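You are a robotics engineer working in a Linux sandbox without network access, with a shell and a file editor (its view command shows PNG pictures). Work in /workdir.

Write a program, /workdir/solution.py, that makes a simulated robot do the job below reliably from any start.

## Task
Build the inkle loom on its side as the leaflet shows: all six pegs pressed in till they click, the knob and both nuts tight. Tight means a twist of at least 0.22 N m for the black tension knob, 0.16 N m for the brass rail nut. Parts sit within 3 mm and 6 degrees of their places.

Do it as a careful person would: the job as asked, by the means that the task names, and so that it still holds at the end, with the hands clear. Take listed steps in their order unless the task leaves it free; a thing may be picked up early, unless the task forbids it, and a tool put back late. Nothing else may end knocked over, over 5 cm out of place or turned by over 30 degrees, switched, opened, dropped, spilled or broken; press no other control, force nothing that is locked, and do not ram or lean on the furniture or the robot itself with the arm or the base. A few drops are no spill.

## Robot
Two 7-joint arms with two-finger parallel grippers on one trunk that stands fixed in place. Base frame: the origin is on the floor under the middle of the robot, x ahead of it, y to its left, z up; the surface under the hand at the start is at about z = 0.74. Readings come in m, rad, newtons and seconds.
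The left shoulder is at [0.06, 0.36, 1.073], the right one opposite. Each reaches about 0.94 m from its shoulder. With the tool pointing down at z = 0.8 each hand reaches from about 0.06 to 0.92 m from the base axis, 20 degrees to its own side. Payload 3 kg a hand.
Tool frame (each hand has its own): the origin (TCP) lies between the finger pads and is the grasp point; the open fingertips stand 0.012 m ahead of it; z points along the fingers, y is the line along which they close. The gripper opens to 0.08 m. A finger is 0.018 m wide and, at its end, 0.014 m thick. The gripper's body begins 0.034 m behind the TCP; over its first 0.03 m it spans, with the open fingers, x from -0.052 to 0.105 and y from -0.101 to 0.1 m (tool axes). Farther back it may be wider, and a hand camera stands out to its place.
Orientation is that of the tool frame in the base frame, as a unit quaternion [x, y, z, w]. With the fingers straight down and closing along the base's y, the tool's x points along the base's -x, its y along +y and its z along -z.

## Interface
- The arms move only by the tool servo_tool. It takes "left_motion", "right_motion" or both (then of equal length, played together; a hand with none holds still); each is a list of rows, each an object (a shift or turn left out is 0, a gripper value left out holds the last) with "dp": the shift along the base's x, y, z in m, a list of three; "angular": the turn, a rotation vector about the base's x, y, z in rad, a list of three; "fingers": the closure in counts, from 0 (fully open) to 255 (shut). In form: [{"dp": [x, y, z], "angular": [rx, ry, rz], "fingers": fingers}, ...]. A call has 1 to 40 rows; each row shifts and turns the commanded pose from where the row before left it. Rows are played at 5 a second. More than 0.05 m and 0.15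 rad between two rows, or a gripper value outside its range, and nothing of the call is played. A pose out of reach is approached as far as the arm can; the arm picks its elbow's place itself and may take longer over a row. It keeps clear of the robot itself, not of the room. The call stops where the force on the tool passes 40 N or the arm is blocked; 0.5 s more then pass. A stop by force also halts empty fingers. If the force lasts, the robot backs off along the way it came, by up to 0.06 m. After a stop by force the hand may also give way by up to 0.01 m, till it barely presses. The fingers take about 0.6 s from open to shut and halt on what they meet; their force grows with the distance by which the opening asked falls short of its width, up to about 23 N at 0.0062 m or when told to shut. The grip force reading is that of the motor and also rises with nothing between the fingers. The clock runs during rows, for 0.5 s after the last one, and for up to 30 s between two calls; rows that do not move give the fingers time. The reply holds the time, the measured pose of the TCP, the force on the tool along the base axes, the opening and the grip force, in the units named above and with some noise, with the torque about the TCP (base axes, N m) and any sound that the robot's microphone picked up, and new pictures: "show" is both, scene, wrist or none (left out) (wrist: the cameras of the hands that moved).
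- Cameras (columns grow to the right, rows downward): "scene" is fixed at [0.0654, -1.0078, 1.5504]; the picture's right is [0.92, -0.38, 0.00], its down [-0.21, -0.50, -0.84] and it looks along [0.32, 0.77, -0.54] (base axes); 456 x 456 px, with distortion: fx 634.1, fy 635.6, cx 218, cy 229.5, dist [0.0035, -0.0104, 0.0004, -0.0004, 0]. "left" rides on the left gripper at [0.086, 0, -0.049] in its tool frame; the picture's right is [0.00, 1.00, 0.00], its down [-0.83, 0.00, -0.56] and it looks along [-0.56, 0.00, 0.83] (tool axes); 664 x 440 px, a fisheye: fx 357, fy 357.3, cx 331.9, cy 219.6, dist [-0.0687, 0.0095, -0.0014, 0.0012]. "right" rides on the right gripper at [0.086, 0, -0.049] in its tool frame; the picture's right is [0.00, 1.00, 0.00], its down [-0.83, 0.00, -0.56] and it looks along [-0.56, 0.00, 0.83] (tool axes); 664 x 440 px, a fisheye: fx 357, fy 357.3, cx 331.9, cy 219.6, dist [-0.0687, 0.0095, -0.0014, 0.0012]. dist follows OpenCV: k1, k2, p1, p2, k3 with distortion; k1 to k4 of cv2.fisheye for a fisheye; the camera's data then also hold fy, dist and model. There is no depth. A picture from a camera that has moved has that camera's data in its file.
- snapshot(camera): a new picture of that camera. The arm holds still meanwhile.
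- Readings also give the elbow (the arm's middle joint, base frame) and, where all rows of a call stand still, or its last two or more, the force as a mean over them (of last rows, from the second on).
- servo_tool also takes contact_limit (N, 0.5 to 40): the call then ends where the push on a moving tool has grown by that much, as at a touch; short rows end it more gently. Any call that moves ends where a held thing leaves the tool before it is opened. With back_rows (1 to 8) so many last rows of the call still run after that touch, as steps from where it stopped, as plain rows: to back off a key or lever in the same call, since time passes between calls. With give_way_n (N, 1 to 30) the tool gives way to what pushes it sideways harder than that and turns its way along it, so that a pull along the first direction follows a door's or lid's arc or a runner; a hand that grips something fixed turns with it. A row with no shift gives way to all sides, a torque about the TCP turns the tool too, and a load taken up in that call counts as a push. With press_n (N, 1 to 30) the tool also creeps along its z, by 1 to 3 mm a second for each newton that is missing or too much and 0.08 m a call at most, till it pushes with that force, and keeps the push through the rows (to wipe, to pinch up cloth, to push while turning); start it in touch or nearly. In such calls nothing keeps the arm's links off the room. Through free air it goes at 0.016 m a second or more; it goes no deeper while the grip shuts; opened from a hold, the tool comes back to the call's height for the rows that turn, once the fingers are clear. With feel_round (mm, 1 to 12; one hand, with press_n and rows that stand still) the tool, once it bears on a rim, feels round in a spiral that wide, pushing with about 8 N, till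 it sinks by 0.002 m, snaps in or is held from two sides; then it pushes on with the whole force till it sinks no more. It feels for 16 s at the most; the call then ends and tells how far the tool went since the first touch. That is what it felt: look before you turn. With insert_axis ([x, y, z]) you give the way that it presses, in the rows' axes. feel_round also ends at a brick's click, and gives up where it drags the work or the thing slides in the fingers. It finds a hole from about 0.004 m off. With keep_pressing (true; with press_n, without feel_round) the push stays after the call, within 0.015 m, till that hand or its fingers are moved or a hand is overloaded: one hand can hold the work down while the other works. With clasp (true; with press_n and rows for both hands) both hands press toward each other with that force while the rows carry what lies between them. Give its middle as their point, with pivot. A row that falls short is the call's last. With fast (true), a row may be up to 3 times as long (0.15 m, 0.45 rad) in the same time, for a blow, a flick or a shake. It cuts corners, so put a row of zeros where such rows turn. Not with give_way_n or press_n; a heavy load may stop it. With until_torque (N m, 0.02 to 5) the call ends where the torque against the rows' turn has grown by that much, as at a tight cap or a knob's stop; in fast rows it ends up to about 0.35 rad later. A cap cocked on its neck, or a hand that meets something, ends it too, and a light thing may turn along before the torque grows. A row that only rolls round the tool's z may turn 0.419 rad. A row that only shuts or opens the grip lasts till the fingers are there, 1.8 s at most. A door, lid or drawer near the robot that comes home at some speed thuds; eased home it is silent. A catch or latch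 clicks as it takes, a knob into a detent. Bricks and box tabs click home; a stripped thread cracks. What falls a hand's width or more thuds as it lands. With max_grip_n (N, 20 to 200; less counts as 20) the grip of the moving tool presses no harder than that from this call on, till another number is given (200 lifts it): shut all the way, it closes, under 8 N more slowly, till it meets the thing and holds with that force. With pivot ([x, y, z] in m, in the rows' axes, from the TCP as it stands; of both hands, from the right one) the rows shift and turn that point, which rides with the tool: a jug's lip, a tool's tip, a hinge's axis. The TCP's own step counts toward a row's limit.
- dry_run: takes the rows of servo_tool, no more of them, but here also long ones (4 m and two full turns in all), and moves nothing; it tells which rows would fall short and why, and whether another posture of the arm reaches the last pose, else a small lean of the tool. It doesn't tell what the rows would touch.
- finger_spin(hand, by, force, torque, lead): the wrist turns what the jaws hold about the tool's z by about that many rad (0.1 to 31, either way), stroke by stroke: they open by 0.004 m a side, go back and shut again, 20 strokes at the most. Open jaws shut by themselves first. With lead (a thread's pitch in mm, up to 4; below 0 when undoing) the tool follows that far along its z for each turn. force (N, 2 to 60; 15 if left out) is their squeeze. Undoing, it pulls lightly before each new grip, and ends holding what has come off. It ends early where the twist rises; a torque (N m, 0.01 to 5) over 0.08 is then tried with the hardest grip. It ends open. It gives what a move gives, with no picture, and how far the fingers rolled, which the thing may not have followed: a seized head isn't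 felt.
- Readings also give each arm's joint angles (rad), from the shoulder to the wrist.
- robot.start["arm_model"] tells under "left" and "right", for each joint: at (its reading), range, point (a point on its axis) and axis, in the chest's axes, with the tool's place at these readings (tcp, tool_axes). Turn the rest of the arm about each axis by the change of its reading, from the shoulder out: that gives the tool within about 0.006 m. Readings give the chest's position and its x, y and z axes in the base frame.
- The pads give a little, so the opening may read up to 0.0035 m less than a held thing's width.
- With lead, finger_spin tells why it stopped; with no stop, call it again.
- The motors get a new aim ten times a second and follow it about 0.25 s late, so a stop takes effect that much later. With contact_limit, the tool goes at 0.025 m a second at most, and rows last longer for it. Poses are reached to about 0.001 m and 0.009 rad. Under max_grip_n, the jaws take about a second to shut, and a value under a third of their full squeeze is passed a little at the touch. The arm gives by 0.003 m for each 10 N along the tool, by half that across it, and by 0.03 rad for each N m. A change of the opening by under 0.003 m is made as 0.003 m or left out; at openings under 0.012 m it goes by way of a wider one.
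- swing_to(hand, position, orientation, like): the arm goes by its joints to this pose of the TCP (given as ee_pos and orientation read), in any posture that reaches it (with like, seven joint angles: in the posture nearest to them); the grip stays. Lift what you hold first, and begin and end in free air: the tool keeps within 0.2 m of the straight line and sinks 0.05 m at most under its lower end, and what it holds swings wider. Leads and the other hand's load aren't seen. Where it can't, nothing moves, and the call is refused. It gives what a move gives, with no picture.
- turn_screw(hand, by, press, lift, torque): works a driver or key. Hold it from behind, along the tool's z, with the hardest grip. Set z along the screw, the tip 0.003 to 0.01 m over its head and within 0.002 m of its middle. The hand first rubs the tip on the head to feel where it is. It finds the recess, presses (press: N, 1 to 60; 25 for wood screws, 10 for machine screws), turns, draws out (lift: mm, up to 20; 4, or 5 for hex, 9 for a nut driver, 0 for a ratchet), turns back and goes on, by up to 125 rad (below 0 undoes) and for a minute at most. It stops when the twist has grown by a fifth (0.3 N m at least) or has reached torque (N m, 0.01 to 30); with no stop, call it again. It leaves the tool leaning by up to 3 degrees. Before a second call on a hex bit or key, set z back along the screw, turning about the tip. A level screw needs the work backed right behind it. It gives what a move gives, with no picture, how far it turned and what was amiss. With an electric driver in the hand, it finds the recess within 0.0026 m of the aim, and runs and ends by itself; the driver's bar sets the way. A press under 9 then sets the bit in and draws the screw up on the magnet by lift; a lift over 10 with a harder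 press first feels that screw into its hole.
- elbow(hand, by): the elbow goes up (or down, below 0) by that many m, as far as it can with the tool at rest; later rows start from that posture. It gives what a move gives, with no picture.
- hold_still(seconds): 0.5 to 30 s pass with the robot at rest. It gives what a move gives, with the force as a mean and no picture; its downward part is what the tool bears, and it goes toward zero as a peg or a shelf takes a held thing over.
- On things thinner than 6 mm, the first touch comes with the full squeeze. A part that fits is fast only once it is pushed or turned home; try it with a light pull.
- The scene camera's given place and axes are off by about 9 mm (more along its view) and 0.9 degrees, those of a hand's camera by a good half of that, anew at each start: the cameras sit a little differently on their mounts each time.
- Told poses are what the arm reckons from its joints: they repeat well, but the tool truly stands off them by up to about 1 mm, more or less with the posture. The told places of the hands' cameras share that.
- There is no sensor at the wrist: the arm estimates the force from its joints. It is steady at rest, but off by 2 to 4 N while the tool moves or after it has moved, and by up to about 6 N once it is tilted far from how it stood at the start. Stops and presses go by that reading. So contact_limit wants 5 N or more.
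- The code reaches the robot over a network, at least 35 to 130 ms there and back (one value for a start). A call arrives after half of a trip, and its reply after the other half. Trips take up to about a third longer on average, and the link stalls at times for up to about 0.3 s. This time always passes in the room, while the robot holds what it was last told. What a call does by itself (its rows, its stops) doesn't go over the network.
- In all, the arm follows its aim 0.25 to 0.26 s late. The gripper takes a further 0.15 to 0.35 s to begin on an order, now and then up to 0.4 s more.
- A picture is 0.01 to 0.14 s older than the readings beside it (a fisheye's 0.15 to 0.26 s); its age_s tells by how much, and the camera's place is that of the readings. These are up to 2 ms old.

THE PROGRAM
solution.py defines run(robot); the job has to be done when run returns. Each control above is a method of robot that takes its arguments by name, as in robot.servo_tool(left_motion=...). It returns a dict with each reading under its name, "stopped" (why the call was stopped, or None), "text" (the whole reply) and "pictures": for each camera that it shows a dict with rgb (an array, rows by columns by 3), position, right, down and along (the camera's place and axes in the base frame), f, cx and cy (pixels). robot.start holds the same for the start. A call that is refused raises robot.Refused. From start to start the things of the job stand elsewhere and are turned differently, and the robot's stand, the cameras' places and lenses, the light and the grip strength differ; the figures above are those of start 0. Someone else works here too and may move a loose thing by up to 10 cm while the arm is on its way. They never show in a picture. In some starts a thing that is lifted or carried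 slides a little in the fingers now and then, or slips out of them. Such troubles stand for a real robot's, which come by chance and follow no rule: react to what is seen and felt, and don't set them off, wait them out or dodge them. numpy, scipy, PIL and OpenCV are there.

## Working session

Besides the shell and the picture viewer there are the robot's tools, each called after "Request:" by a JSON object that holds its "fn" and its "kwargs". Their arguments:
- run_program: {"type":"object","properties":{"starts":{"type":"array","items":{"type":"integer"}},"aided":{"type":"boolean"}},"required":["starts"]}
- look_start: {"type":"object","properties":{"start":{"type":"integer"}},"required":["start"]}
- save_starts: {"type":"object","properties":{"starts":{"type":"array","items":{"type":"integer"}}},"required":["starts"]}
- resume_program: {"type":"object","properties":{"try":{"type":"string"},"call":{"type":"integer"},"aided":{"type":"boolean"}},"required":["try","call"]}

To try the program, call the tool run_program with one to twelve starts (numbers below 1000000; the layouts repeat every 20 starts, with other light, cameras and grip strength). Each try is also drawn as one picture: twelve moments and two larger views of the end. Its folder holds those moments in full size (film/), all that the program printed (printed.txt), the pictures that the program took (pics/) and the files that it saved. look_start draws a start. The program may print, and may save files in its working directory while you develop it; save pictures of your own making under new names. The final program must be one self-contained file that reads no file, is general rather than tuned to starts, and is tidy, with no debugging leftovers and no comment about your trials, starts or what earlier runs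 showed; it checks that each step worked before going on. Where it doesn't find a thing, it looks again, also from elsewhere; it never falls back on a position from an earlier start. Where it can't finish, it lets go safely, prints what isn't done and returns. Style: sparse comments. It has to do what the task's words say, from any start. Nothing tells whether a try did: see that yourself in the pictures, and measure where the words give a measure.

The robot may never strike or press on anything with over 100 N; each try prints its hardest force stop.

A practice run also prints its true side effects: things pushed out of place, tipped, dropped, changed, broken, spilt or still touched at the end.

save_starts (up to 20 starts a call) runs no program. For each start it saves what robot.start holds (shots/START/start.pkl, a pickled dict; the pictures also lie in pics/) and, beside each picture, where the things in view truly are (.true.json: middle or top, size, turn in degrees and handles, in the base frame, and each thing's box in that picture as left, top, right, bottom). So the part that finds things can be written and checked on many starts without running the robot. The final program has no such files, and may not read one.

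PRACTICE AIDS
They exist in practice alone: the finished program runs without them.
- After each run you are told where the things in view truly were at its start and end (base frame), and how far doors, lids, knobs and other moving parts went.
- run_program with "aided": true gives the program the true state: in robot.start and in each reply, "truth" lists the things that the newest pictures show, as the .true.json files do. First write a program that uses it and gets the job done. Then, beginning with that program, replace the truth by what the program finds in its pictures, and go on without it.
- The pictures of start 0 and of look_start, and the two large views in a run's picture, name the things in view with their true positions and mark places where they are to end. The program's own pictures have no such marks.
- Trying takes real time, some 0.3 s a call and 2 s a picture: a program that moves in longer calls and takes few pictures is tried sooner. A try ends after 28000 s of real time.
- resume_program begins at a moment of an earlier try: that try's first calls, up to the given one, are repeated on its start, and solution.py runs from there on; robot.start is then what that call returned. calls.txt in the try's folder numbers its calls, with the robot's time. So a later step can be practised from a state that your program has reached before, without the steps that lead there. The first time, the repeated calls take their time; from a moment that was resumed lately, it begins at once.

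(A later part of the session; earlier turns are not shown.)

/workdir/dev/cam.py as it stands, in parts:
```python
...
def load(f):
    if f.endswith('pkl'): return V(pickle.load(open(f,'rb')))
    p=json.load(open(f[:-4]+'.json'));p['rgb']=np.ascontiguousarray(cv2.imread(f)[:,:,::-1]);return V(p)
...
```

```bash
cd /workdir; cat solution.py; python3 -c "
import pickle
s=pickle.load(open('shots/0/start.pkl','rb'))
for k,v in s.items():
    if k=='pictures':
        for c,p in v.items():
            print(c,{a:(b if a!='rgb' else b.shape) for a,b in p.items()})
    else: print(k, v)
"; cat dev/tab.py; python3 dev/tab.py
```

```text
import sys; sys.path.insert(0,'/workdir/dev')
from ex import *
def run(robot):
    x=X(robot); h='right'
    x.go('left',[0.45,0.3,1.05],DOWN)
    B=np.array([0.5019,-0.1243])
    print('washer')
    off=pick(x,h,[0.4732,-0.2929],0.765)
    over(x,h,B,0.869,off)
    x.by(h,[0,0,-0.044],8,contact_limit=6)
    x.grip(h,110); x.by(h,[0,0,0.06],3,tag=None)
    print('sleeve')
    off=pick(x,h,[0.6192,-0.2558],0.815,ori(1.2))
    over(x,h,B,0.93,off); tr(x,'sleeve')
    lower(x,h,8,0.002)
    x.by(h,[0,0,-0.08],10,contact_limit=8)
    x.grip(h,110); x.by(h,[0,0,0.06],3,tag=None); tr(x,'sleeve')
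    print('knob')
    off=pick(x,h,[0.4802,-0.3777],0.7635)
    over(x,h,B,0.875,off); tr(x,'knob')
    lower(x,h,12)
    tr(x,'knob')
    for k in range(8):
        r=x.call('finger_spin',h,hand=h,by=6.28 if k<2 else 12.5,lead=1.25,torque=0.28)
        tr(x,'knob')
        if r['stopped']: break
    x.by(h,[0,0,0.06],3); x.call('hold_still',h,seconds=0.5); x.snap(h,'k3')
stopped None
text t: 0.0
left_ee_pos: [0.6223, 0.2242, 1.0658]
left_orientation: [-0.001, 1.0, 0.0, 0.0]
left_wrist_force: [0.0, 0.0, 0.0]
left_torque: [0.0, 0.0, 0.0]
left_width: 0.0799
left_finger_force: 0.0
left_joint angles: [0.148, 0.096, 0.093, 1.962, -0.01, 1.084, 0.244]
left_elbow: [0.1699, 0.3361, 1.3801]
right_ee_pos: [0.5215, -0.2352, 1.0839]
right_orientation: [0.0, 1.0, 0.0, 0.001]
right_wrist_force: [0.0, 0.0, 0.0]
right_torque: [0.0, 0.0, 0.0]
right_width: 0.0799
right_finger_force: 0.0
right_joint angles: [0.134, -0.22, 0.122, 2.281, 0.03, 1.079, 0.239]
right_elbow: [0.069, -0.3489, 1.399]
chest position: [-0.0, -0.0001, 1.073]
chest axes: [[1.0, 0.0004, 0.0], [-0.0004, 1.0, 0.0], [0.0, 0.0, 1.0]]
t 0.0
left_ee_pos [0.6223, 0.2242, 1.0658]
left_orientation [-0.001, 1.0, 0.0, 0.0]
left_wrist_force [0.0, 0.0, 0.0]
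left_torque [0.0, 0.0, 0.0]
left_width 0.0799
left_finger_force 0.0
left_joint angles [0.148, 0.096, 0.093, 1.962, -0.01, 1.084, 0.244]
left_elbow [0.1699, 0.3361, 1.3801]
right_ee_pos [0.5215, -0.2352, 1.0839]
right_orientation [0.0, 1.0, 0.0, 0.001]
right_wrist_force [0.0, 0.0, 0.0]
right_torque [0.0, 0.0, 0.0]
right_width 0.0799
right_finger_force 0.0
right_joint angles [0.134, -0.22, 0.122, 2.281, 0.03, 1.079, 0.239]
right_elbow [0.069, -0.3489, 1.399]
chest position [-0.0, -0.0001, 1.073]
chest axes [[1.0, 0.0004, 0.0], [-0.0004, 1.0, 0.0], [0.0, 0.0, 1.0]]
scene {'position': array([ 0.0654, -1.0078,  1.5504]), 'right': array([ 0.923 , -0.3848,  0.    ]), 'down': array([-0.2096, -0.5028, -0.8386]), 'along': array([ 0.3227,  0.774 , -0.5448]), 'f': 634.1, 'cx': 218.0, 'cy': 229.5, 'fy': 635.6, 'dist': array([ 0.0035, -0.0104,  0.0004, -0.0004,  0.    ]), 'model': 'radial', 'age_s': 0.044, 'rgb': (456, 456, 3)}
right {'position': array([ 0.4358, -0.2348,  1.1329]), 'right': array([-0.e+00,  1.e+00, -9.e-04]), 'down': array([8.261e-01, 6.000e-04, 5.635e-01]), 'along': array([ 5.635e-01, -7.000e-04, -8.261e-01]), 'f': 357.0, 'cx': 331.9, 'cy': 219.6, 'fy': 357.3, 'dist': array([-0.0687,  0.0095, -0.0014,  0.0012]), 'model': 'fisheye', 'age_s': 0.242, 'rgb': (440, 664, 3)}
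left {'position': array([0.5369, 0.2241, 1.1147]), 'right': array([-7.0e-04,  1.0e+00, -1.1e-03]), 'down': array([0.827 , 0.0011, 0.5623]), 'along': array([ 5.623e-01, -5.000e-04, -8.270e-01]), 'f': 357.0, 'cx': 331.9, 'cy': 219.6, 'fy': 357.3, 'dist': array([-0.0687,  0.0095, -0.0014,  0.0012]), 'model': 'fisheye', 'age_s': 0.247, 'rgb': (440, 664, 3)}
arm_model {'left': {'at': [0.14818, 0.09669, 0.0918, 1.96158, -0.01012, 1.08402, 0.24522], 'range': [[-2.86234, 2.86234], [-1.72788, 1.72788], [-2.86234, 2.86234], [0.10472, 3.03687], [-2.86234, 2.86234], [-0.57596, 3.12414], [-3.64774, 2.07694]], 'point': [[0.06, 0.36, 0.0], [0.06, 0.36, 0.0], [0.0902, 0.3555, 0.3145], [0.1699, 0.3359, 0.3066], [0.5369, 0.2454, 0.1998], [0.5369, 0.2454, 0.1998], [0.6222, 0.2241, 0.0928]], 'axis': [[0.0, 0.0, -1.0], [0.1476, 0.989, 0.0], [-0.0955, 0.0142, -0.9953], [0.2372, 0.9714, -0.0089], [-0.8575, 0.2137, 0.468], [0.2418, 0.9703, 0.0], [0.0003, -0.0001, 1.0]], 'slides': [False, False, False, False, False, False, False], 'tcp': [0.6222, 0.2241, -0.0072], 'tool_axes': [[-1.0, -0.0009, 0.0003], [-0.0009, 1.0, 0.0001], [-0.0003, 0.0001, -1.0]]}, 'right': {'at': [0.13456, -0.22044, 0.1227, 2.28132, 0.03019, 1.07792, 0.23981], 'range': [[-2.86234, 2.86234], [-1.72788, 1.72788], [-2.86234, 2.86234], [0.10472, 3.03687], [-2.86234, 2.86234], [-0.57596, 3.12414], [-3.64774, 2.07694]], 'point': [[0.06, -0.36, 0.0], [0.06, -0.36, 0.0], [-0.0085, -0.3693, 0.3084], [0.0694, -0.3485, 0.3263], [0.4354, -0.2564, 0.2177], [0.4354, -0.2564, 0.2177], [0.521, -0.2355, 0.1108]], 'axis': [[0.0, 0.0, 1.0], [-0.1341, 0.991, 0.0], [-0.2166, -0.0293, 0.9758], [-0.2514, 0.9675, -0.0267], [0.8564, 0.2095, -0.472], [-0.2377, 0.9713, -0.0001], [0.0013, 0.0002, -1.0]], 'slides': [False, False, False, False, False, False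, False], 'tcp': [0.5212, -0.2355, 0.0108], 'tool_axes': [[-1.0, -0.0001, -0.0013], [-0.0001, 1.0, 0.0002], [0.0013, 0.0002, -1.0]]}}
import json,pickle,numpy as np,cv2
ims={'scene':[],'left':[],'right':[]}
for s in range(20):
    st=pickle.load(open(f'shots/{s}/start.pkl','rb'))
    th={}
    for c in ims:
        ims[c].append(st['pictures'][c]['rgb'][:,:,::-1].copy())
        cv2.putText(ims[c][-1],str(s),(5,25),0,0.9,(0,255,255),2)
        for t in json.load(open(f'shots/{s}/pics/000_{c}.true.json'))['things']:
            th[(t['name'],tuple(t['centre']))]=t
    print('==',s,'scene',st['pictures']['scene']['position'],'L',st['left_ee_pos'],'R',st['right_ee_pos'], st['chest position'])
    for k,t in sorted(th.items()):
        if t['name']=='warp peg': continue
        print('   ',t['name'],t['centre'],t['size'],t['yaw'],t['foot_top_z'])
for c in ims:
    a=ims[c]
    n=5 if c=='scene' else 3
    if c=='scene':
        for k in range(2):
            b=[cv2.resize(x,(456,456)) for x in a[k*10:k*10+10]]+[np.zeros((456,456,3),np.uint8)]*2
            cv2.imwrite(f'dev/m_{c}{k}.png',np.vstack([np.hstack(b[i*4:i*4+4]) for i in range(3)]))
== 0 scene [ 0.0654 -1.0078  1.5504] L [0.6223, 0.2242, 1.0658] R [0.5215, -0.2352, 1.0839] [-0.0, -0.0001, 1.073]
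    black tension knob [0.48, -0.378, 0.758] [0.038, 0.038, 0.017] -90.0 [0.75, 0.767]
    brass rail nut [0.549, -0.395, 0.758] [0.024, 0.024, 0.017] -108.0 [0.75, 0.767]
    brass rail nut [0.657, -0.328, 0.758] [0.024, 0.024, 0.017] -97.0 [0.75, 0.767]
    dark side rail [0.403, -0.043, 0.763] [0.36, 0.032, 0.012] -90.0 [0.757, 0.769]
    dark tension sleeve [0.619, -0.256, 0.785] [0.028, 0.028, 0.07] 100.0 [0.75, 0.82]
    green project board [0.533, -0.043, 0.748] [0.74, 0.33, 0.017] -90.0 [0.74, 0.757]
    loom frame [0.542, 0.001, 0.812] [0.36, 0.192, 0.123] 90.0 [0.75, 0.873]
    loom leaflet [0.863, 0.049, 0.873] [0.42, 0.193, 0.265] -86.0 [0.74, 1.005]
    steel loom washer [0.473, -0.293, 0.758] [0.032, 0.032, 0.003] -90.0 [0.757, 0.76]
    warp peg holder [0.543, 0.254, 0.759] [0.105, 0.17, 0.018] -90.0 [0.75, 0.768]
== 1 scene [0.3614 1.0761 1.6271] L [0.4399, 0.3651, 1.094] R [0.5306, -0.089, 1.0396] [0.0001, -0.0001, 1.073]
    black tension knob [0.638, -0.161, 0.758] [0.038, 0.038, 0.017] 97.0 [0.75, 0.767]
    brass rail nut [0.627, -0.294, 0.758] [0.024, 0.024, 0.017] -167.0 [0.75, 0.767]
    brass rail nut [0.662, -0.227, 0.758] [0.024, 0.024, 0.017] 104.0 [0.75, 0.767]
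    dark side rail [0.429, 0.075, 0.763] [0.36, 0.032, 0.012] -90.0 [0.757, 0.769]
    dark tension sleeve [0.479, -0.279, 0.785] [0.028, 0.028, 0.07] -62.0 [0.75, 0.82]
    green project board [0.559, 0.075, 0.748] [0.74, 0.33, 0.017] -90.0 [0.74, 0.757]
    loom frame [0.595, 0.075, 0.812] [0.36, 0.192, 0.123] -90.0 [0.75, 0.873]
    loom leaflet [0.886, 0.031, 0.873] [0.42, 0.193, 0.265] -102.0 [0.74, 1.005]
    steel loom washer [0.5, -0.175, 0.758] [0.032, 0.032, 0.003] -90.0 [0.757, 0.76]
    warp peg holder [0.569, 0.372, 0.759] [0.105, 0.17, 0.018] -90.0 [0.75, 0.768]
== 2 scene [ 0.1791 -0.7227  1.4423] L [0.4704, 0.3374, 1.0242] R [0.553, -0.1508, 1.0728] [-0.0, 0.0002, 1.073]
    black tension knob [0.558, -0.295, 0.758] [0.038, 0.038, 0.017] 124.0 [0.75, 0.767]
    brass rail nut [0.528, -0.37, 0.752] [0.024, 0.024, 0.017] 3.0 [0.735, 0.768]
    brass rail nut [0.563, -0.224, 0.758] [0.024, 0.024, 0.017] 22.0 [0.75, 0.767]
    dark side rail [0.272, 0.159, 0.76] [0.36, 0.032, 0.012] 95.0 [0.74, 0.78]
    dark tension sleeve [0.396, -0.336, 0.785] [0.028, 0.028, 0.07] -175.0 [0.75, 0.82]
    green project board [0.435, 0.027, 0.748] [0.74, 0.33, 0.017] -90.0 [0.74, 0.757]
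    loom frame [0.492, 0.011, 0.812] [0.36, 0.192, 0.123] -78.0 [0.75, 0.873]
    loom leaflet [0.752, -0.083, 0.873] [0.42, 0.193, 0.265] -91.0 [0.74, 1.005]
    steel loom washer [0.375, -0.223, 0.758] [0.032, 0.032, 0.003] -90.0 [0.757, 0.76]
    warp peg holder [0.445, 0.324, 0.759] [0.105, 0.17, 0.018] -90.0 [0.75, 0.768]
== 3 scene [0.2236 0.8316 1.2707] L [0.4723, 0.3444, 1.0614] R [0.5749, -0.0385, 1.0646] [-0.0001, -0.0001, 1.0729]
    black tension knob [0.501, -0.197, 0.758] [0.038, 0.038, 0.017] -3.0 [0.75, 0.767]
    brass rail nut [0.385, -0.335, 0.748] [0.024, 0.024, 0.017] 14.0 [0.74, 0.757]
    brass rail nut [0.397, -0.225, 0.758] [0.024, 0.024, 0.017] -45.0 [0.75, 0.767]
    dark side rail [0.286, 0.138, 0.762] [0.36, 0.032, 0.012] -99.0 [0.75, 0.774]
    dark tension sleeve [0.567, -0.288, 0.785] [0.028, 0.028, 0.07] -22.0 [0.75, 0.82]
    green project board [0.432, 0.073, 0.748] [0.74, 0.33, 0.017] -88.0 [0.74, 0.757]
    loom frame [0.468, 0.074, 0.812] [0.36, 0.192, 0.123] -88.0 [0.75, 0.873]
    loom leaflet [0.765, 0.1, 0.873] [0.42, 0.193, 0.265] -96.0 [0.74, 1.005]
    steel loom washer [0.379, -0.178, 0.758] [0.032, 0.032, 0.003] -88.0 [0.757, 0.76]
    warp peg holder [0.433, 0.371, 0.759] [0.105, 0.17, 0.018] -88.0 [0.75, 0.768]
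== 4 scene [-0.1473  0.8446  2.2249] L [0.4898, 0.4193, 1.0455] R [0.6674, -0.1118, 1.0216] [-0.0001, 0.0001, 1.073]
    black tension knob [0.654, -0.212, 0.758] [0.038, 0.038, 0.017] 119.0 [0.75, 0.767]
    brass rail nut [0.541, -0.157, 0.758] [0.024, 0.024, 0.017] 88.0 [0.75, 0.767]
    brass rail nut [0.676, -0.147, 0.758] [0.024, 0.024, 0.017] 100.0 [0.75, 0.767]
    dark side rail [0.385, -0.001, 0.762] [0.36, 0.032, 0.012] 80.0 [0.75, 0.775]
    dark tension sleeve [0.482, -0.287, 0.754] [0.028, 0.028, 0.07] 179.0 [0.737, 0.77]
    green project board [0.535, 0.127, 0.748] [0.74, 0.33, 0.017] -90.0 [0.74, 0.757]
    loom frame [0.571, 0.127, 0.812] [0.36, 0.192, 0.123] -90.0 [0.75, 0.873]
    loom leaflet [0.888, 0.129, 0.873] [0.42, 0.193, 0.265] -92.0 [0.74, 1.005]
    steel loom washer [0.475, -0.123, 0.758] [0.032, 0.032, 0.003] -90.0 [0.757, 0.76]
    warp peg holder [0.545, 0.424, 0.759] [0.105, 0.17, 0.018] -90.0 [0.75, 0.768]
== 5 scene [0.2721 0.9925 1.5184] L [0.5059, 0.1611, 1.0306] R [0.5097, -0.1769, 0.9996] [0.0001, 0.0003, 1.073]
    black tension knob [0.408, -0.456, 0.75] [0.038, 0.038, 0.017] -32.0 [0.738, 0.763]
    brass rail nut [0.366, -0.381, 0.758] [0.024, 0.024, 0.017] 111.0 [0.75, 0.767]
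    brass rail nut [0.541, -0.283, 0.758] [0.024, 0.024, 0.017] 12.0 [0.75, 0.767]
    dark side rail [0.329, -0.022, 0.763] [0.36, 0.032, 0.012] 85.0 [0.757, 0.769]
    dark tension sleeve [0.502, -0.341, 0.785] [0.028, 0.028, 0.07] -38.0 [0.75, 0.82]
    green project board [0.435, -0.073, 0.748] [0.74, 0.33, 0.017] -90.0 [0.74, 0.757]
    loom frame [0.471, -0.073, 0.812] [0.36, 0.192, 0.123] -90.0 [0.75, 0.873]
    loom leaflet [0.781, -0.051, 0.873] [0.42, 0.193, 0.265] -101.0 [0.74, 1.005]
    steel loom washer [0.375, -0.323, 0.758] [0.032, 0.032, 0.003] -90.0 [0.757, 0.76]
    warp peg holder [0.445, 0.225, 0.759] [0.105, 0.17, 0.018] -90.0 [0.75, 0.768]
== 6 scene [0.0107 0.6405 1.4397] L [0.5346, 0.339, 1.0657] R [0.668, -0.1088, 1.0458] [0.0001, 0.0, 1.073]
    black tension knob [0.359, -0.237, 0.758] [0.038, 0.038, 0.017] 178.0 [0.75, 0.767]
    brass rail nut [0.355, -0.307, 0.748] [0.024, 0.024, 0.017] -63.0 [0.74, 0.757]
    brass rail nut [0.424, -0.157, 0.758] [0.024, 0.024, 0.017] 46.0 [0.75, 0.767]
    dark side rail [0.26, 0.058, 0.752] [0.36, 0.032, 0.012] -89.0 [0.74, 0.765]
    dark tension sleeve [0.579, -0.223, 0.785] [0.028, 0.028, 0.07] 172.0 [0.75, 0.82]
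    green project board [0.435, 0.077, 0.748] [0.74, 0.33, 0.017] -90.0 [0.74, 0.757]
    loom frame [0.468, 0.061, 0.812] [0.36, 0.192, 0.123] 91.0 [0.75, 0.873]
    loom leaflet [0.777, 0.036, 0.873] [0.42, 0.193, 0.265] -94.0 [0.74, 1.005]
    steel loom washer [0.375, -0.173, 0.758] [0.032, 0.032, 0.003] -90.0 [0.757, 0.76]
    warp peg holder [0.445, 0.374, 0.759] [0.105, 0.17, 0.018] -90.0 [0.75, 0.768]
== 7 scene [0.0708 0.6793 1.4737] L [0.5519, 0.422, 1.0494] R [0.4068, -0.0475, 1.0817] [0.0001, -0.0002, 1.073]
    black tension knob [0.486, -0.183, 0.758] [0.038, 0.038, 0.017] -71.0 [0.75, 0.767]
    brass rail nut [0.418, -0.318, 0.748] [0.024, 0.024, 0.017] 56.0 [0.74, 0.757]
    brass rail nut [0.569, -0.151, 0.758] [0.024, 0.024, 0.017] -87.0 [0.75, 0.767]
    dark side rail [0.296, 0.07, 0.763] [0.36, 0.032, 0.012] -91.0 [0.757, 0.769]
    dark tension sleeve [0.558, -0.207, 0.785] [0.028, 0.028, 0.07] 148.0 [0.75, 0.82]
    green project board [0.426, 0.068, 0.748] [0.74, 0.33, 0.017] -91.0 [0.74, 0.757]
    loom frame [0.462, 0.067, 0.812] [0.36, 0.192, 0.123] -91.0 [0.75, 0.873]
    loom leaflet [0.738, 0.002, 0.873] [0.42, 0.193, 0.265] -97.0 [0.74, 1.005]
    steel loom washer [0.362, -0.181, 0.758] [0.032, 0.032, 0.003] -91.0 [0.757, 0.76]
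    warp peg holder [0.441, 0.365, 0.759] [0.105, 0.17, 0.018] -91.0 [0.75, 0.768]
== 8 scene [0.0831 0.0788 1.7761] L [0.5208, 0.3937, 1.001] R [0.5243, -0.1342, 1.0087] [-0.0002, 0.0001, 1.073]
    black tension knob [0.403, -0.285, 0.758] [0.038, 0.038, 0.017] 97.0 [0.75, 0.767]
    brass rail nut [0.517, -0.322, 0.758] [0.024, 0.024, 0.017] -142.0 [0.75, 0.767]
    brass rail nut [0.563, -0.207, 0.758] [0.024, 0.024, 0.017] -72.0 [0.75, 0.767]
    dark side rail [0.296, 0.026, 0.763] [0.36, 0.032, 0.012] -91.0 [0.757, 0.769]
    dark tension sleeve [0.548, -0.273, 0.785] [0.028, 0.028, 0.07] 143.0 [0.75, 0.82]
    green project board [0.426, 0.025, 0.748] [0.74, 0.33, 0.017] -91.0 [0.74, 0.757]
    loom frame [0.462, 0.024, 0.812] [0.36, 0.192, 0.123] -91.0 [0.75, 0.873]
    steel loom washer [0.364, -0.225, 0.758] [0.032, 0.032, 0.003] -91.0 [0.757, 0.76]
    swift knob [0.64, 0.667, 0.757] [0.034, 0.034, 0.034] -90.0 [0.74, 0.774]
    warp peg holder [0.439, 0.322, 0.759] [0.105, 0.17, 0.018] -91.0 [0.75, 0.768]
== 9 scene [ 0.2805 -1.0859  1.6404] L [0.5461, 0.2242, 1.0754] R [0.5042, -0.1906, 1.0395] [-0.0002, 0.0, 1.073]
    black tension knob [0.472, -0.467, 0.748] [0.038, 0.038, 0.017] 18.0 [0.74, 0.757]
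    brass rail nut [0.481, -0.351, 0.758] [0.024, 0.024, 0.017] -13.0 [0.75, 0.767]
    brass rail nut [0.547, -0.368, 0.758] [0.024, 0.024, 0.017] -83.0 [0.75, 0.767]
    dark side rail [0.376, 0.192, 0.759] [0.36, 0.032, 0.012] -88.0 [0.748, 0.769]
    dark tension sleeve [0.579, -0.423, 0.785] [0.028, 0.028, 0.07] -97.0 [0.75, 0.82]
    green project board [0.492, -0.075, 0.748] [0.74, 0.33, 0.017] -89.0 [0.74, 0.757]
    loom frame [0.542, -0.087, 0.812] [0.36, 0.192, 0.123] 81.0 [0.75, 0.873]
    loom leaflet [0.837, -0.067, 0.873] [0.42, 0.193, 0.265] -73.0 [0.74, 1.005]
    steel loom washer [0.436, -0.326, 0.758] [0.032, 0.032, 0.003] -89.0 [0.757, 0.76]
    warp peg holder [0.498, 0.222, 0.759] [0.105, 0.17, 0.018] -89.0 [0.75, 0.768]
== 10 scene [0.1822 1.0828 1.3132] L [0.5212, 0.2134, 1.0153] R [0.4988, -0.1836, 1.0656] [0.0001, 0.0001, 1.0729]
    black tension knob [0.553, -0.264, 0.758] [0.038, 0.038, 0.017] 63.0 [0.75, 0.767]
    brass rail nut [0.493, -0.361, 0.758] [0.024, 0.024, 0.017] 6.0 [0.75, 0.767]
    brass rail nut [0.557, -0.398, 0.758] [0.024, 0.024, 0.017] -14.0 [0.75, 0.767]
    dark side rail [0.342, -0.027, 0.763] [0.36, 0.032, 0.012] -91.0 [0.757, 0.769]
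    dark tension sleeve [0.615, -0.334, 0.785] [0.028, 0.028, 0.07] 96.0 [0.75, 0.82]
    green project board [0.472, -0.029, 0.748] [0.74, 0.33, 0.017] -91.0 [0.74, 0.757]
    loom frame [0.532, -0.023, 0.812] [0.36, 0.192, 0.123] -102.0 [0.75, 0.873]
    loom leaflet [0.816, -0.006, 0.873] [0.42, 0.193, 0.265] -92.0 [0.74, 1.005]
    steel loom washer [0.408, -0.278, 0.758] [0.032, 0.032, 0.003] -91.0 [0.757, 0.76]
    warp peg holder [0.487, 0.268, 0.759] [0.105, 0.17, 0.018] -91.0 [0.75, 0.768]
== 11 scene [ 0.164  -0.8227  1.4126] L [0.5875, 0.2664, 1.0987] R [0.5871, -0.2189, 1.0782] [-0.0, 0.0001, 1.0731]
    black tension knob [0.468, -0.458, 0.75] [0.038, 0.038, 0.017] 4.0 [0.739, 0.762]
    brass rail nut [0.522, -0.346, 0.758] [0.024, 0.024, 0.017] -164.0 [0.75, 0.767]
    brass rail nut [0.607, -0.415, 0.758] [0.024, 0.024, 0.017] -155.0 [0.75, 0.767]
    dark side rail [0.315, -0.023, 0.754] [0.36, 0.032, 0.012] -90.0 [0.74, 0.768]
    dark tension sleeve [0.626, -0.165, 0.785] [0.028, 0.028, 0.07] -106.0 [0.75, 0.82]
    green project board [0.485, -0.073, 0.748] [0.74, 0.33, 0.017] -90.0 [0.74, 0.757]
    loom frame [0.492, -0.076, 0.812] [0.36, 0.192, 0.123] -87.0 [0.75, 0.873]
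    loom leaflet [0.797, -0.109, 0.873] [0.42, 0.193, 0.265] -91.0 [0.74, 1.005]
    steel loom washer [0.425, -0.323, 0.758] [0.032, 0.032, 0.003] -90.0 [0.757, 0.76]
    warp peg holder [0.495, 0.225, 0.759] [0.105, 0.17, 0.018] -90.0 [0.75, 0.768]
== 12 scene [ 0.2077 -0.0386  1.8   ] L [0.498, 0.3304, 0.9956] R [0.67, -0.1882, 1.016] [0.0001, -0.0002, 1.0729]
    black tension knob [0.495, -0.273, 0.758] [0.038, 0.038, 0.017] -90.0 [0.75, 0.767]
    brass rail nut [0.42, -0.319, 0.758] [0.024, 0.024, 0.017] -96.0 [0.75, 0.767]
    brass rail nut [0.567, -0.323, 0.758] [0.024, 0.024, 0.017] 81.0 [0.75, 0.767]
    dark side rail [0.308, 0.172, 0.752] [0.36, 0.032, 0.012] -89.0 [0.74, 0.764]
    dark tension sleeve [0.63, -0.354, 0.785] [0.028, 0.028, 0.07] -112.0 [0.75, 0.82]
    green project board [0.485, -0.023, 0.748] [0.74, 0.33, 0.017] -90.0 [0.74, 0.757]
    loom frame [0.555, -0.054, 0.812] [0.36, 0.192, 0.123] 95.0 [0.75, 0.873]
    loom leaflet [0.837, -0.027, 0.873] [0.42, 0.193, 0.265] -92.0 [0.74, 1.005]
    steel loom washer [0.425, -0.273, 0.758] [0.032, 0.032, 0.003] -90.0 [0.757, 0.76]
    warp peg holder [0.495, 0.274, 0.759] [0.105, 0.17, 0.018] -90.0 [0.75, 0.768]
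== 13 scene [0.0825 0.9384 1.5386] L [0.6158, 0.271, 1.0254] R [0.5825, -0.2217, 1.0003] [-0.0, -0.0002, 1.0731]
    black tension knob [0.519, -0.406, 0.753] [0.038, 0.038, 0.017] 28.0 [0.733, 0.773]
    brass rail nut [0.531, -0.345, 0.758] [0.024, 0.024, 0.017] -132.0 [0.75, 0.767]
    brass rail nut [0.642, -0.417, 0.752] [0.024, 0.024, 0.017] -174.0 [0.738, 0.766]
    dark side rail [0.405, -0.023, 0.763] [0.36, 0.032, 0.012] -90.0 [0.757, 0.769]
    dark tension sleeve [0.661, -0.294, 0.785] [0.028, 0.028, 0.07] 80.0 [0.75, 0.82]
    green project board [0.535, -0.023, 0.748] [0.74, 0.33, 0.017] -90.0 [0.74, 0.757]
    loom frame [0.571, -0.023, 0.812] [0.36, 0.192, 0.123] -90.0 [0.75, 0.873]
    loom leaflet [0.873, 0.058, 0.873] [0.42, 0.193, 0.265] -85.0 [0.74, 1.005]
    steel loom washer [0.475, -0.273, 0.758] [0.032, 0.032, 0.003] -90.0 [0.757, 0.76]
    warp peg holder [0.545, 0.274, 0.759] [0.105, 0.17, 0.018] -90.0 [0.75, 0.768]
== 14 scene [0.278 0.677 1.397] L [0.5015, 0.1813, 1.0895] R [0.5514, -0.2852, 1.0969] [0.0, 0.0, 1.073]
    black tension knob [0.649, -0.294, 0.758] [0.038, 0.038, 0.017] 103.0 [0.75, 0.767]
    brass rail nut [0.578, -0.37, 0.758] [0.024, 0.024, 0.017] -145.0 [0.75, 0.767]
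    brass rail nut [0.695, -0.417, 0.752] [0.024, 0.024, 0.017] -175.0 [0.735, 0.768]
    dark side rail [0.419, -0.264, 0.752] [0.36, 0.032, 0.012] -89.0 [0.74, 0.765]
    dark tension sleeve [0.717, -0.315, 0.785] [0.028, 0.028, 0.07] 39.0 [0.75, 0.82]
    green project board [0.587, -0.025, 0.748] [0.74, 0.33, 0.017] -89.0 [0.74, 0.757]
    loom frame [0.623, -0.024, 0.812] [0.36, 0.192, 0.123] -89.0 [0.75, 0.873]
    steel loom washer [0.533, -0.276, 0.758] [0.032, 0.032, 0.003] -89.0 [0.757, 0.76]
    warp peg holder [0.591, 0.272, 0.759] [0.105, 0.17, 0.018] -89.0 [0.75, 0.768]
== 15 scene [ 0.1945 -0.6609  1.4338] L [0.5425, 0.3556, 1.0164] R [0.4061, -0.0628, 1.0738] [0.0001, -0.0, 1.0731]
    black tension knob [0.483, -0.244, 0.758] [0.038, 0.038, 0.017] 156.0 [0.75, 0.767]
    brass rail nut [0.48, -0.298, 0.758] [0.024, 0.024, 0.017] -76.0 [0.75, 0.767]
    brass rail nut [0.54, -0.286, 0.758] [0.024, 0.024, 0.017] 102.0 [0.75, 0.767]
    dark side rail [0.288, 0.103, 0.763] [0.36, 0.032, 0.012] -92.0 [0.757, 0.769]
    dark tension sleeve [0.352, 0.055, 0.785] [0.028, 0.028, 0.07] 93.0 [0.75, 0.82]
    green project board [0.439, 0.065, 0.748] [0.74, 0.33, 0.017] -89.0 [0.74, 0.757]
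    loom frame [0.475, 0.066, 0.812] [0.36, 0.192, 0.123] -89.0 [0.75, 0.873]
    loom leaflet [0.741, -0.029, 0.873] [0.42, 0.193, 0.265] -92.0 [0.74, 1.005]
    steel loom washer [0.385, -0.186, 0.758] [0.032, 0.032, 0.003] -89.0 [0.757, 0.76]
    warp peg holder [0.442, 0.363, 0.759] [0.105, 0.17, 0.018] -89.0 [0.75, 0.768]
== 16 scene [-0.2574 -1.213   1.8004] L [0.4857, 0.2163, 1.0573] R [0.6235, -0.1897, 1.0166] [-0.0, 0.0001, 1.073]
    black tension knob [0.516, -0.372, 0.758] [0.038, 0.038, 0.017] -70.0 [0.75, 0.767]
    brass rail nut [0.638, -0.365, 0.758] [0.024, 0.024, 0.017] -56.0 [0.75, 0.767]
    brass rail nut [0.663, -0.416, 0.748] [0.024, 0.024, 0.017] -116.0 [0.74, 0.757]
    dark side rail [0.468, 0.26, 0.758] [0.36, 0.032, 0.012] 94.0 [0.748, 0.769]
    dark tension sleeve [0.585, -0.338, 0.785] [0.028, 0.028, 0.07] 107.0 [0.75, 0.82]
    green project board [0.585, -0.023, 0.748] [0.74, 0.33, 0.017] -90.0 [0.74, 0.757]
    loom frame [0.656, -0.002, 0.812] [0.36, 0.192, 0.123] 81.0 [0.75, 0.873]
    loom leaflet [0.909, 0.023, 0.873] [0.42, 0.193, 0.265] -87.0 [0.74, 1.005]
    steel loom washer [0.525, -0.273, 0.758] [0.032, 0.032, 0.003] -90.0 [0.757, 0.76]
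    warp peg holder [0.595, 0.274, 0.759] [0.105, 0.17, 0.018] -90.0 [0.75, 0.768]
== 17 scene [ 0.1471 -0.0157  1.7696] L [0.5532, 0.2859, 1.0592] R [0.5382, -0.2703, 1.004] [0.0, 0.0, 1.0731]
    black tension knob [0.421, -0.373, 0.758] [0.038, 0.038, 0.017] -180.0 [0.75, 0.767]
    brass rail nut [0.572, -0.385, 0.758] [0.024, 0.024, 0.017] 148.0 [0.75, 0.767]
    brass rail nut [0.606, -0.263, 0.758] [0.024, 0.024, 0.017] 146.0 [0.75, 0.767]
    dark side rail [0.351, -0.035, 0.763] [0.36, 0.032, 0.012] -92.0 [0.757, 0.769]
    dark tension sleeve [0.499, -0.254, 0.785] [0.028, 0.028, 0.07] 103.0 [0.75, 0.82]
    green project board [0.481, -0.039, 0.748] [0.74, 0.33, 0.017] -92.0 [0.74, 0.757]
    loom frame [0.517, -0.04, 0.812] [0.36, 0.192, 0.123] -92.0 [0.75, 0.873]
    loom leaflet [0.827, 0.058, 0.873] [0.42, 0.193, 0.265] -99.0 [0.74, 1.005]
    steel loom washer [0.412, -0.287, 0.758] [0.032, 0.032, 0.003] -92.0 [0.757, 0.76]
    warp peg holder [0.5, 0.258, 0.759] [0.105, 0.17, 0.018] -92.0 [0.75, 0.768]
== 18 scene [0.2122 0.6333 1.3761] L [0.6616, 0.1971, 1.0254] R [0.5752, -0.3304, 1.025] [-0.0, -0.0, 1.073]
    black tension knob [0.567, -0.464, 0.753] [0.038, 0.038, 0.017] -77.0 [0.734, 0.772]
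    brass rail nut [0.479, -0.426, 0.758] [0.024, 0.024, 0.017] -163.0 [0.75, 0.767]
    brass rail nut [0.5, -0.335, 0.758] [0.024, 0.024, 0.017] -16.0 [0.75, 0.767]
    dark side rail [0.352, -0.073, 0.763] [0.36, 0.032, 0.012] -92.0 [0.757, 0.769]
    dark tension sleeve [0.59, -0.312, 0.785] [0.028, 0.028, 0.07] -54.0 [0.75, 0.82]
    green project board [0.482, -0.078, 0.748] [0.74, 0.33, 0.017] -92.0 [0.74, 0.757]
    loom frame [0.518, -0.08, 0.812] [0.36, 0.192, 0.123] -92.0 [0.75, 0.873]
    loom leaflet [0.786, 0.019, 0.873] [0.42, 0.193, 0.265] -91.0 [0.74, 1.005]
    steel loom washer [0.412, -0.326, 0.758] [0.032, 0.032, 0.003] -92.0 [0.757, 0.76]
    warp peg holder [0.503, 0.219, 0.759] [0.105, 0.17, 0.018] -92.0 [0.75, 0.768]
== 19 scene [ 0.0093 -0.6939  1.4106] L [0.5095, 0.1819, 1.0578] R [0.5556, -0.2757, 1.0869] [0.0001, 0.0001, 1.0732]
    black tension knob [0.596, -0.417, 0.748] [0.038, 0.038, 0.017] -179.0 [0.74, 0.757]
    brass rail nut [0.416, -0.426, 0.748] [0.024, 0.024, 0.017] -146.0 [0.74, 0.757]
    brass rail nut [0.576, -0.356, 0.758] [0.024, 0.024, 0.017] -154.0 [0.75, 0.767]
    dark side rail [0.361, -0.047, 0.763] [0.36, 0.032, 0.012] 81.0 [0.757, 0.769]
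    dark tension sleeve [0.487, -0.285, 0.785] [0.028, 0.028, 0.07] -76.0 [0.75, 0.82]
    green project board [0.485, -0.023, 0.748] [0.74, 0.33, 0.017] -90.0 [0.74, 0.757]
    loom frame [0.521, -0.023, 0.812] [0.36, 0.192, 0.123] -90.0 [0.75, 0.873]
    loom leaflet [0.806, -0.146, 0.873] [0.42, 0.193, 0.265] -82.0 [0.74, 1.005]
    steel loom washer [0.425, -0.273, 0.758] [0.032, 0.032, 0.003] -90.0 [0.757, 0.76]
    warp peg holder [0.495, 0.274, 0.759] [0.105, 0.17, 0.018] -90.0 [0.75, 0.768]
```

View /workdir/start0/pics/000_right.png

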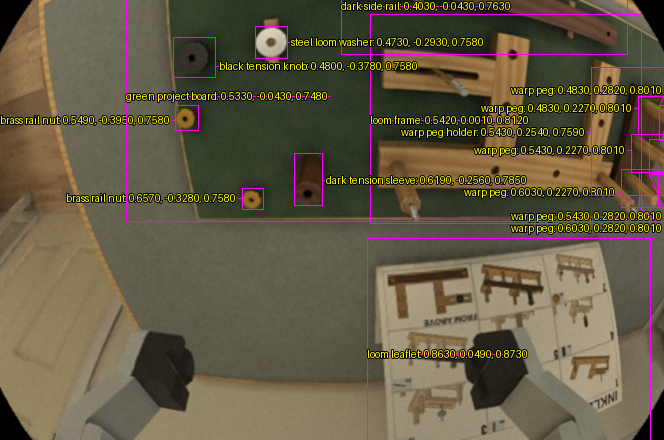

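```bash
cd /workdir; cat dev/mont.py; ls runs/005_start0 runs/006_start0 runs/009_start0 runs/010_start2; cat shots/13/pics/000_right.true.json | head -c 2500
```

```text
import sys,pickle,cv2,numpy as np
# usage: mont.py out ncol scale files...
out,nc,sc=sys.argv[1],int(sys.argv[2]),float(sys.argv[3])
ims=[]
for f in sys.argv[4:]:
    im=pickle.load(open(f,'rb'))['rgb'][:,:,::-1] if f.endswith('pkl') else cv2.imread(f)
    im=cv2.resize(np.ascontiguousarray(im),None,fx=sc,fy=sc,interpolation=cv2.INTER_CUBIC if sc>1 else cv2.INTER_AREA)
    cv2.putText(im,f.split('/')[-1][:-4],(5,18),0,0.55,(0,255,255),1); ims.append(im)
H=max(i.shape[0] for i in ims);W=max(i.shape[1] for i in ims)
ims=[cv2.copyMakeBorder(i,0,H-i.shape[0],0,W-i.shape[1],0) for i in ims]
while len(ims)%nc: ims.append(np.zeros_like(ims[0]))
cv2.imwrite(out,np.vstack([np.hstack(ims[i:i+nc]) for i in range(0,len(ims),nc)]))
runs/005_start0:
a0.pkl
a1.pkl
a2.pkl
a3.pkl
a4.pkl
a5.pkl
calls.txt
film
film.png
left0.pkl
left1.pkl
left10.pkl
left11.pkl
left2.pkl
left3.pkl
left4.pkl
left5.pkl
left6.pkl
left7.pkl
left8.pkl
left9.pkl
pics
printed.txt
right0.pkl
right1.pkl
right10.pkl
right11.pkl
right2.pkl
right3.pkl
right4.pkl
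right5.pkl
right6.pkl
right7.pkl
right8.pkl
right9.pkl
solution.py

runs/006_start0:
calls.txt
film
film.png
knob_own.pkl
knob_side.pkl
nut_own.pkl
nut_side.pkl
pics
printed.txt
sleeve_own.pkl
sleeve_side.pkl
solution.py
v0.pkl
v1.pkl
v10.pkl
v11.pkl
v12.pkl
v13.pkl
v2.pkl
v3.pkl
v4.pkl
v5.pkl
v6.pkl
v7.pkl
v8.pkl
v9.pkl

runs/009_start0:
calls.txt
film
film.png
k0.pkl
k1.pkl
k2.pkl
k3.pkl
knob_own.pkl
knob_side.pkl
pics
printed.txt
s0.pkl
s1.pkl
sleeve_own.pkl
sleeve_side.pkl
solution.py
w0.pkl
w1.pkl
w2.pkl
washer_own.pkl
washer_side.pkl

runs/010_start2:
calls.txt
film
film.png
pics
printed.txt
solution.py
t0a.pkl
t0b.pkl
{"time_s": 0.0, "things": [{"name": "loom frame", "centre": [0.571, -0.023, 0.812], "size": [0.36, 0.192, 0.123], "yaw": -90.0, "tilt": 0, "foot_top_z": [0.75, 0.873], "box": [352, -25, 707, 207]}, {"name": "steel loom washer", "centre": [0.475, -0.273, 0.758], "size": [0.032, 0.032, 0.003], "yaw": -90.0, "tilt": 0, "foot_top_z": [0.757, 0.76], "box": [243, -41, 288, -1]}, {"name": "dark tension sleeve", "centre": [0.661, -0.294, 0.785], "size": [0.028, 0.028, 0.07], "yaw": 80.0, "tilt": 0, "foot_top_z": [0.75, 0.82], "box": [224, 166, 271, 234]}, {"name": "dark side rail", "centre": [0.405, -0.023, 0.763], "size": [0.36, 0.032, 0.012], "yaw": -90.0, "tilt": 0, "foot_top_z": [0.757, 0.769], "box": [353, -115, 672, 26]}, {"name": "warp peg", "centre": [0.485, 0.302, 0.801], "size": [0.019, 0.019, 0.091], "yaw": -90.0, "tilt": 0, "foot_top_z": [0.756, 0.847]}, {"name": "warp peg", "centre": [0.485, 0.247, 0.801], "size": [0.019, 0.019, 0.091], "yaw": -90.0, "tilt": 0, "foot_top_z": [0.756, 0.847], "box": [687, 81, 691, 88]}, {"name": "warp peg", "centre": [0.545, 0.302, 0.801], "size": [0.019, 0.019, 0.091], "yaw": -90.0, "tilt": 0, "foot_top_z": [0.756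, 0.847], "box": [697, 127, 700, 131]}, {"name": "warp peg", "centre": [0.545, 0.247, 0.801], "size": [0.019, 0.019, 0.091], "yaw": -90.0, "tilt": 0, "foot_top_z": [0.756, 0.847], "box": [678, 118, 703, 149]}, {"name": "warp peg", "centre": [0.605, 0.302, 0.801], "size": [0.019, 0.019, 0.091], "yaw": -90.0, "tilt": 0, "foot_top_z": [0.756, 0.847], "box": [684, 163, 707, 188]}, {"name": "warp peg", "centre": [0.605, 0.247, 0.801], "size": [0.019, 0.019, 0.091], "yaw": -90.0, "tilt": 0, "foot_top_z": [0.756, 0.847], "box": [668, 158, 707, 202]}, {"name": "black tension knob", "centre": [0.519, -0.406, 0.753], "size": [0.038, 0.038, 0.017], "yaw": 28.0, "tilt": 27, "foot_top_z": [0.733, 0.773], "box": [108, 25, 149, 75]}, {"name": "brass rail nut", "centre": [0.642, -0.417, 0.752], "size": [0.024, 0.024, 0.017], "yaw": -174.0, "tilt": 90, "foot_top_z": [0.738, 0.766], "box": [129, 155, 152, 180]}, {"name": "brass rail nut", "centre": [0.531, -0.345, 0.758], "size": [0.024, 0.024, 0.017], "yaw": -132.0, "tilt": 0, "foot_top_z": [0.75, 0.767], "box": [167, 36, 202, 69]}, {"name": "warp peg holder", "centre": [0.545, 0.274, 0.759], "size": [0.105, 0.17, 0.018], "yaw": -90.0, "tilt": 0, "foot_top_z": [0.75, 0.768], "box": [620, 26, 707, 188]}, {"name": "green project board", "centre": [0.535, -0.023, 0.748], "size": 
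```

```bash
cd /workdir; python3 dev/mont.py dev/a.png 3 0.85 runs/006_start0/v{0,2,4,6,8,10}.pkl runs/009_start0/{w0,s0,k0}.pkl; python3 dev/mont.py dev/b.png 3 0.85 runs/010_start2/t*.pkl runs/010_start13/t*.pkl
```

```text
(no output)
```

View /workdir/dev/a.png

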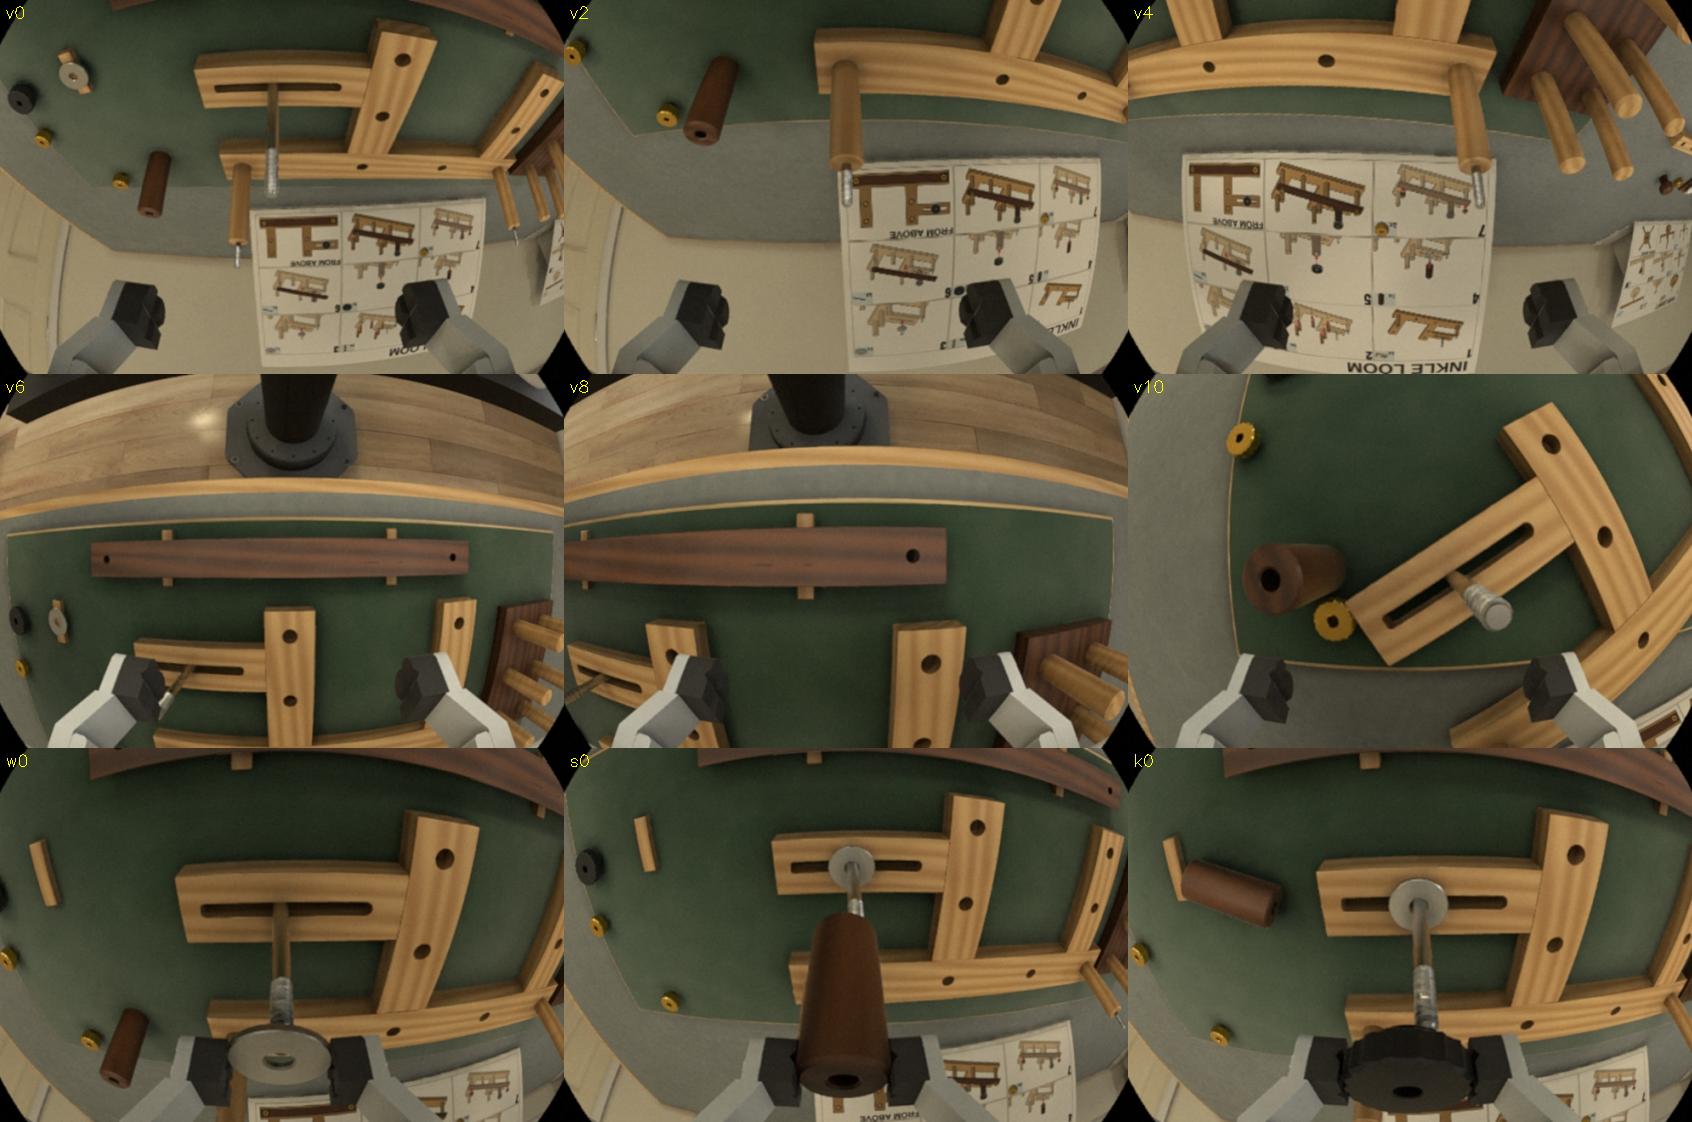

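View /workdir/dev/b.png

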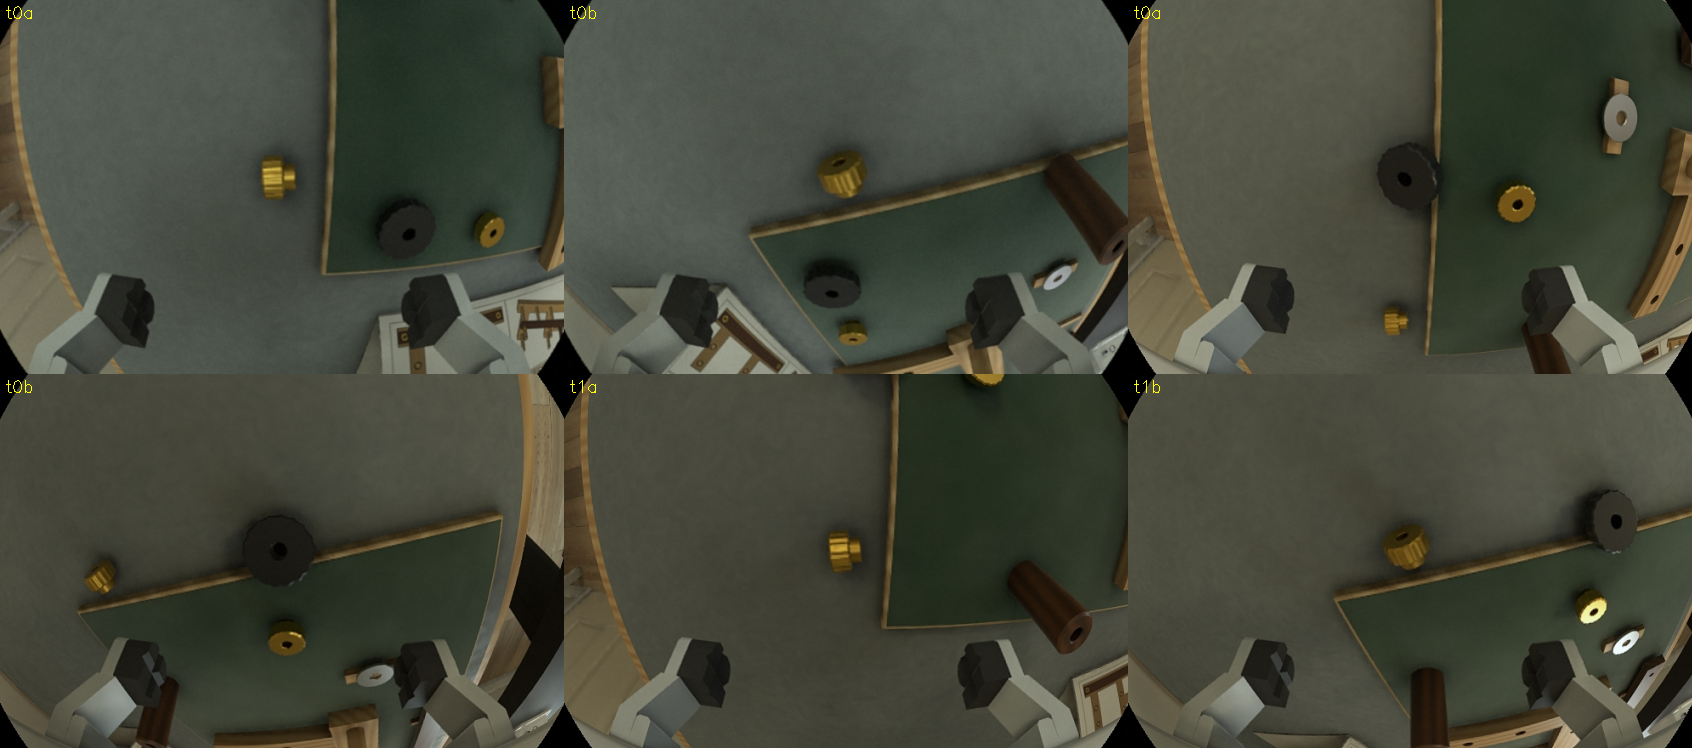

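```bash
cd /workdir; ls runs/010_start4 | tr '\n' ' '; python3 dev/mont.py dev/a.png 3 0.9 runs/010_start4/hand_*.pkl
```

```text
calls.txt film film.png hand_d.pkl hand_x.pkl hand_y.pkl pics printed.txt solution.py t0a.pkl t0b.pkl 
```

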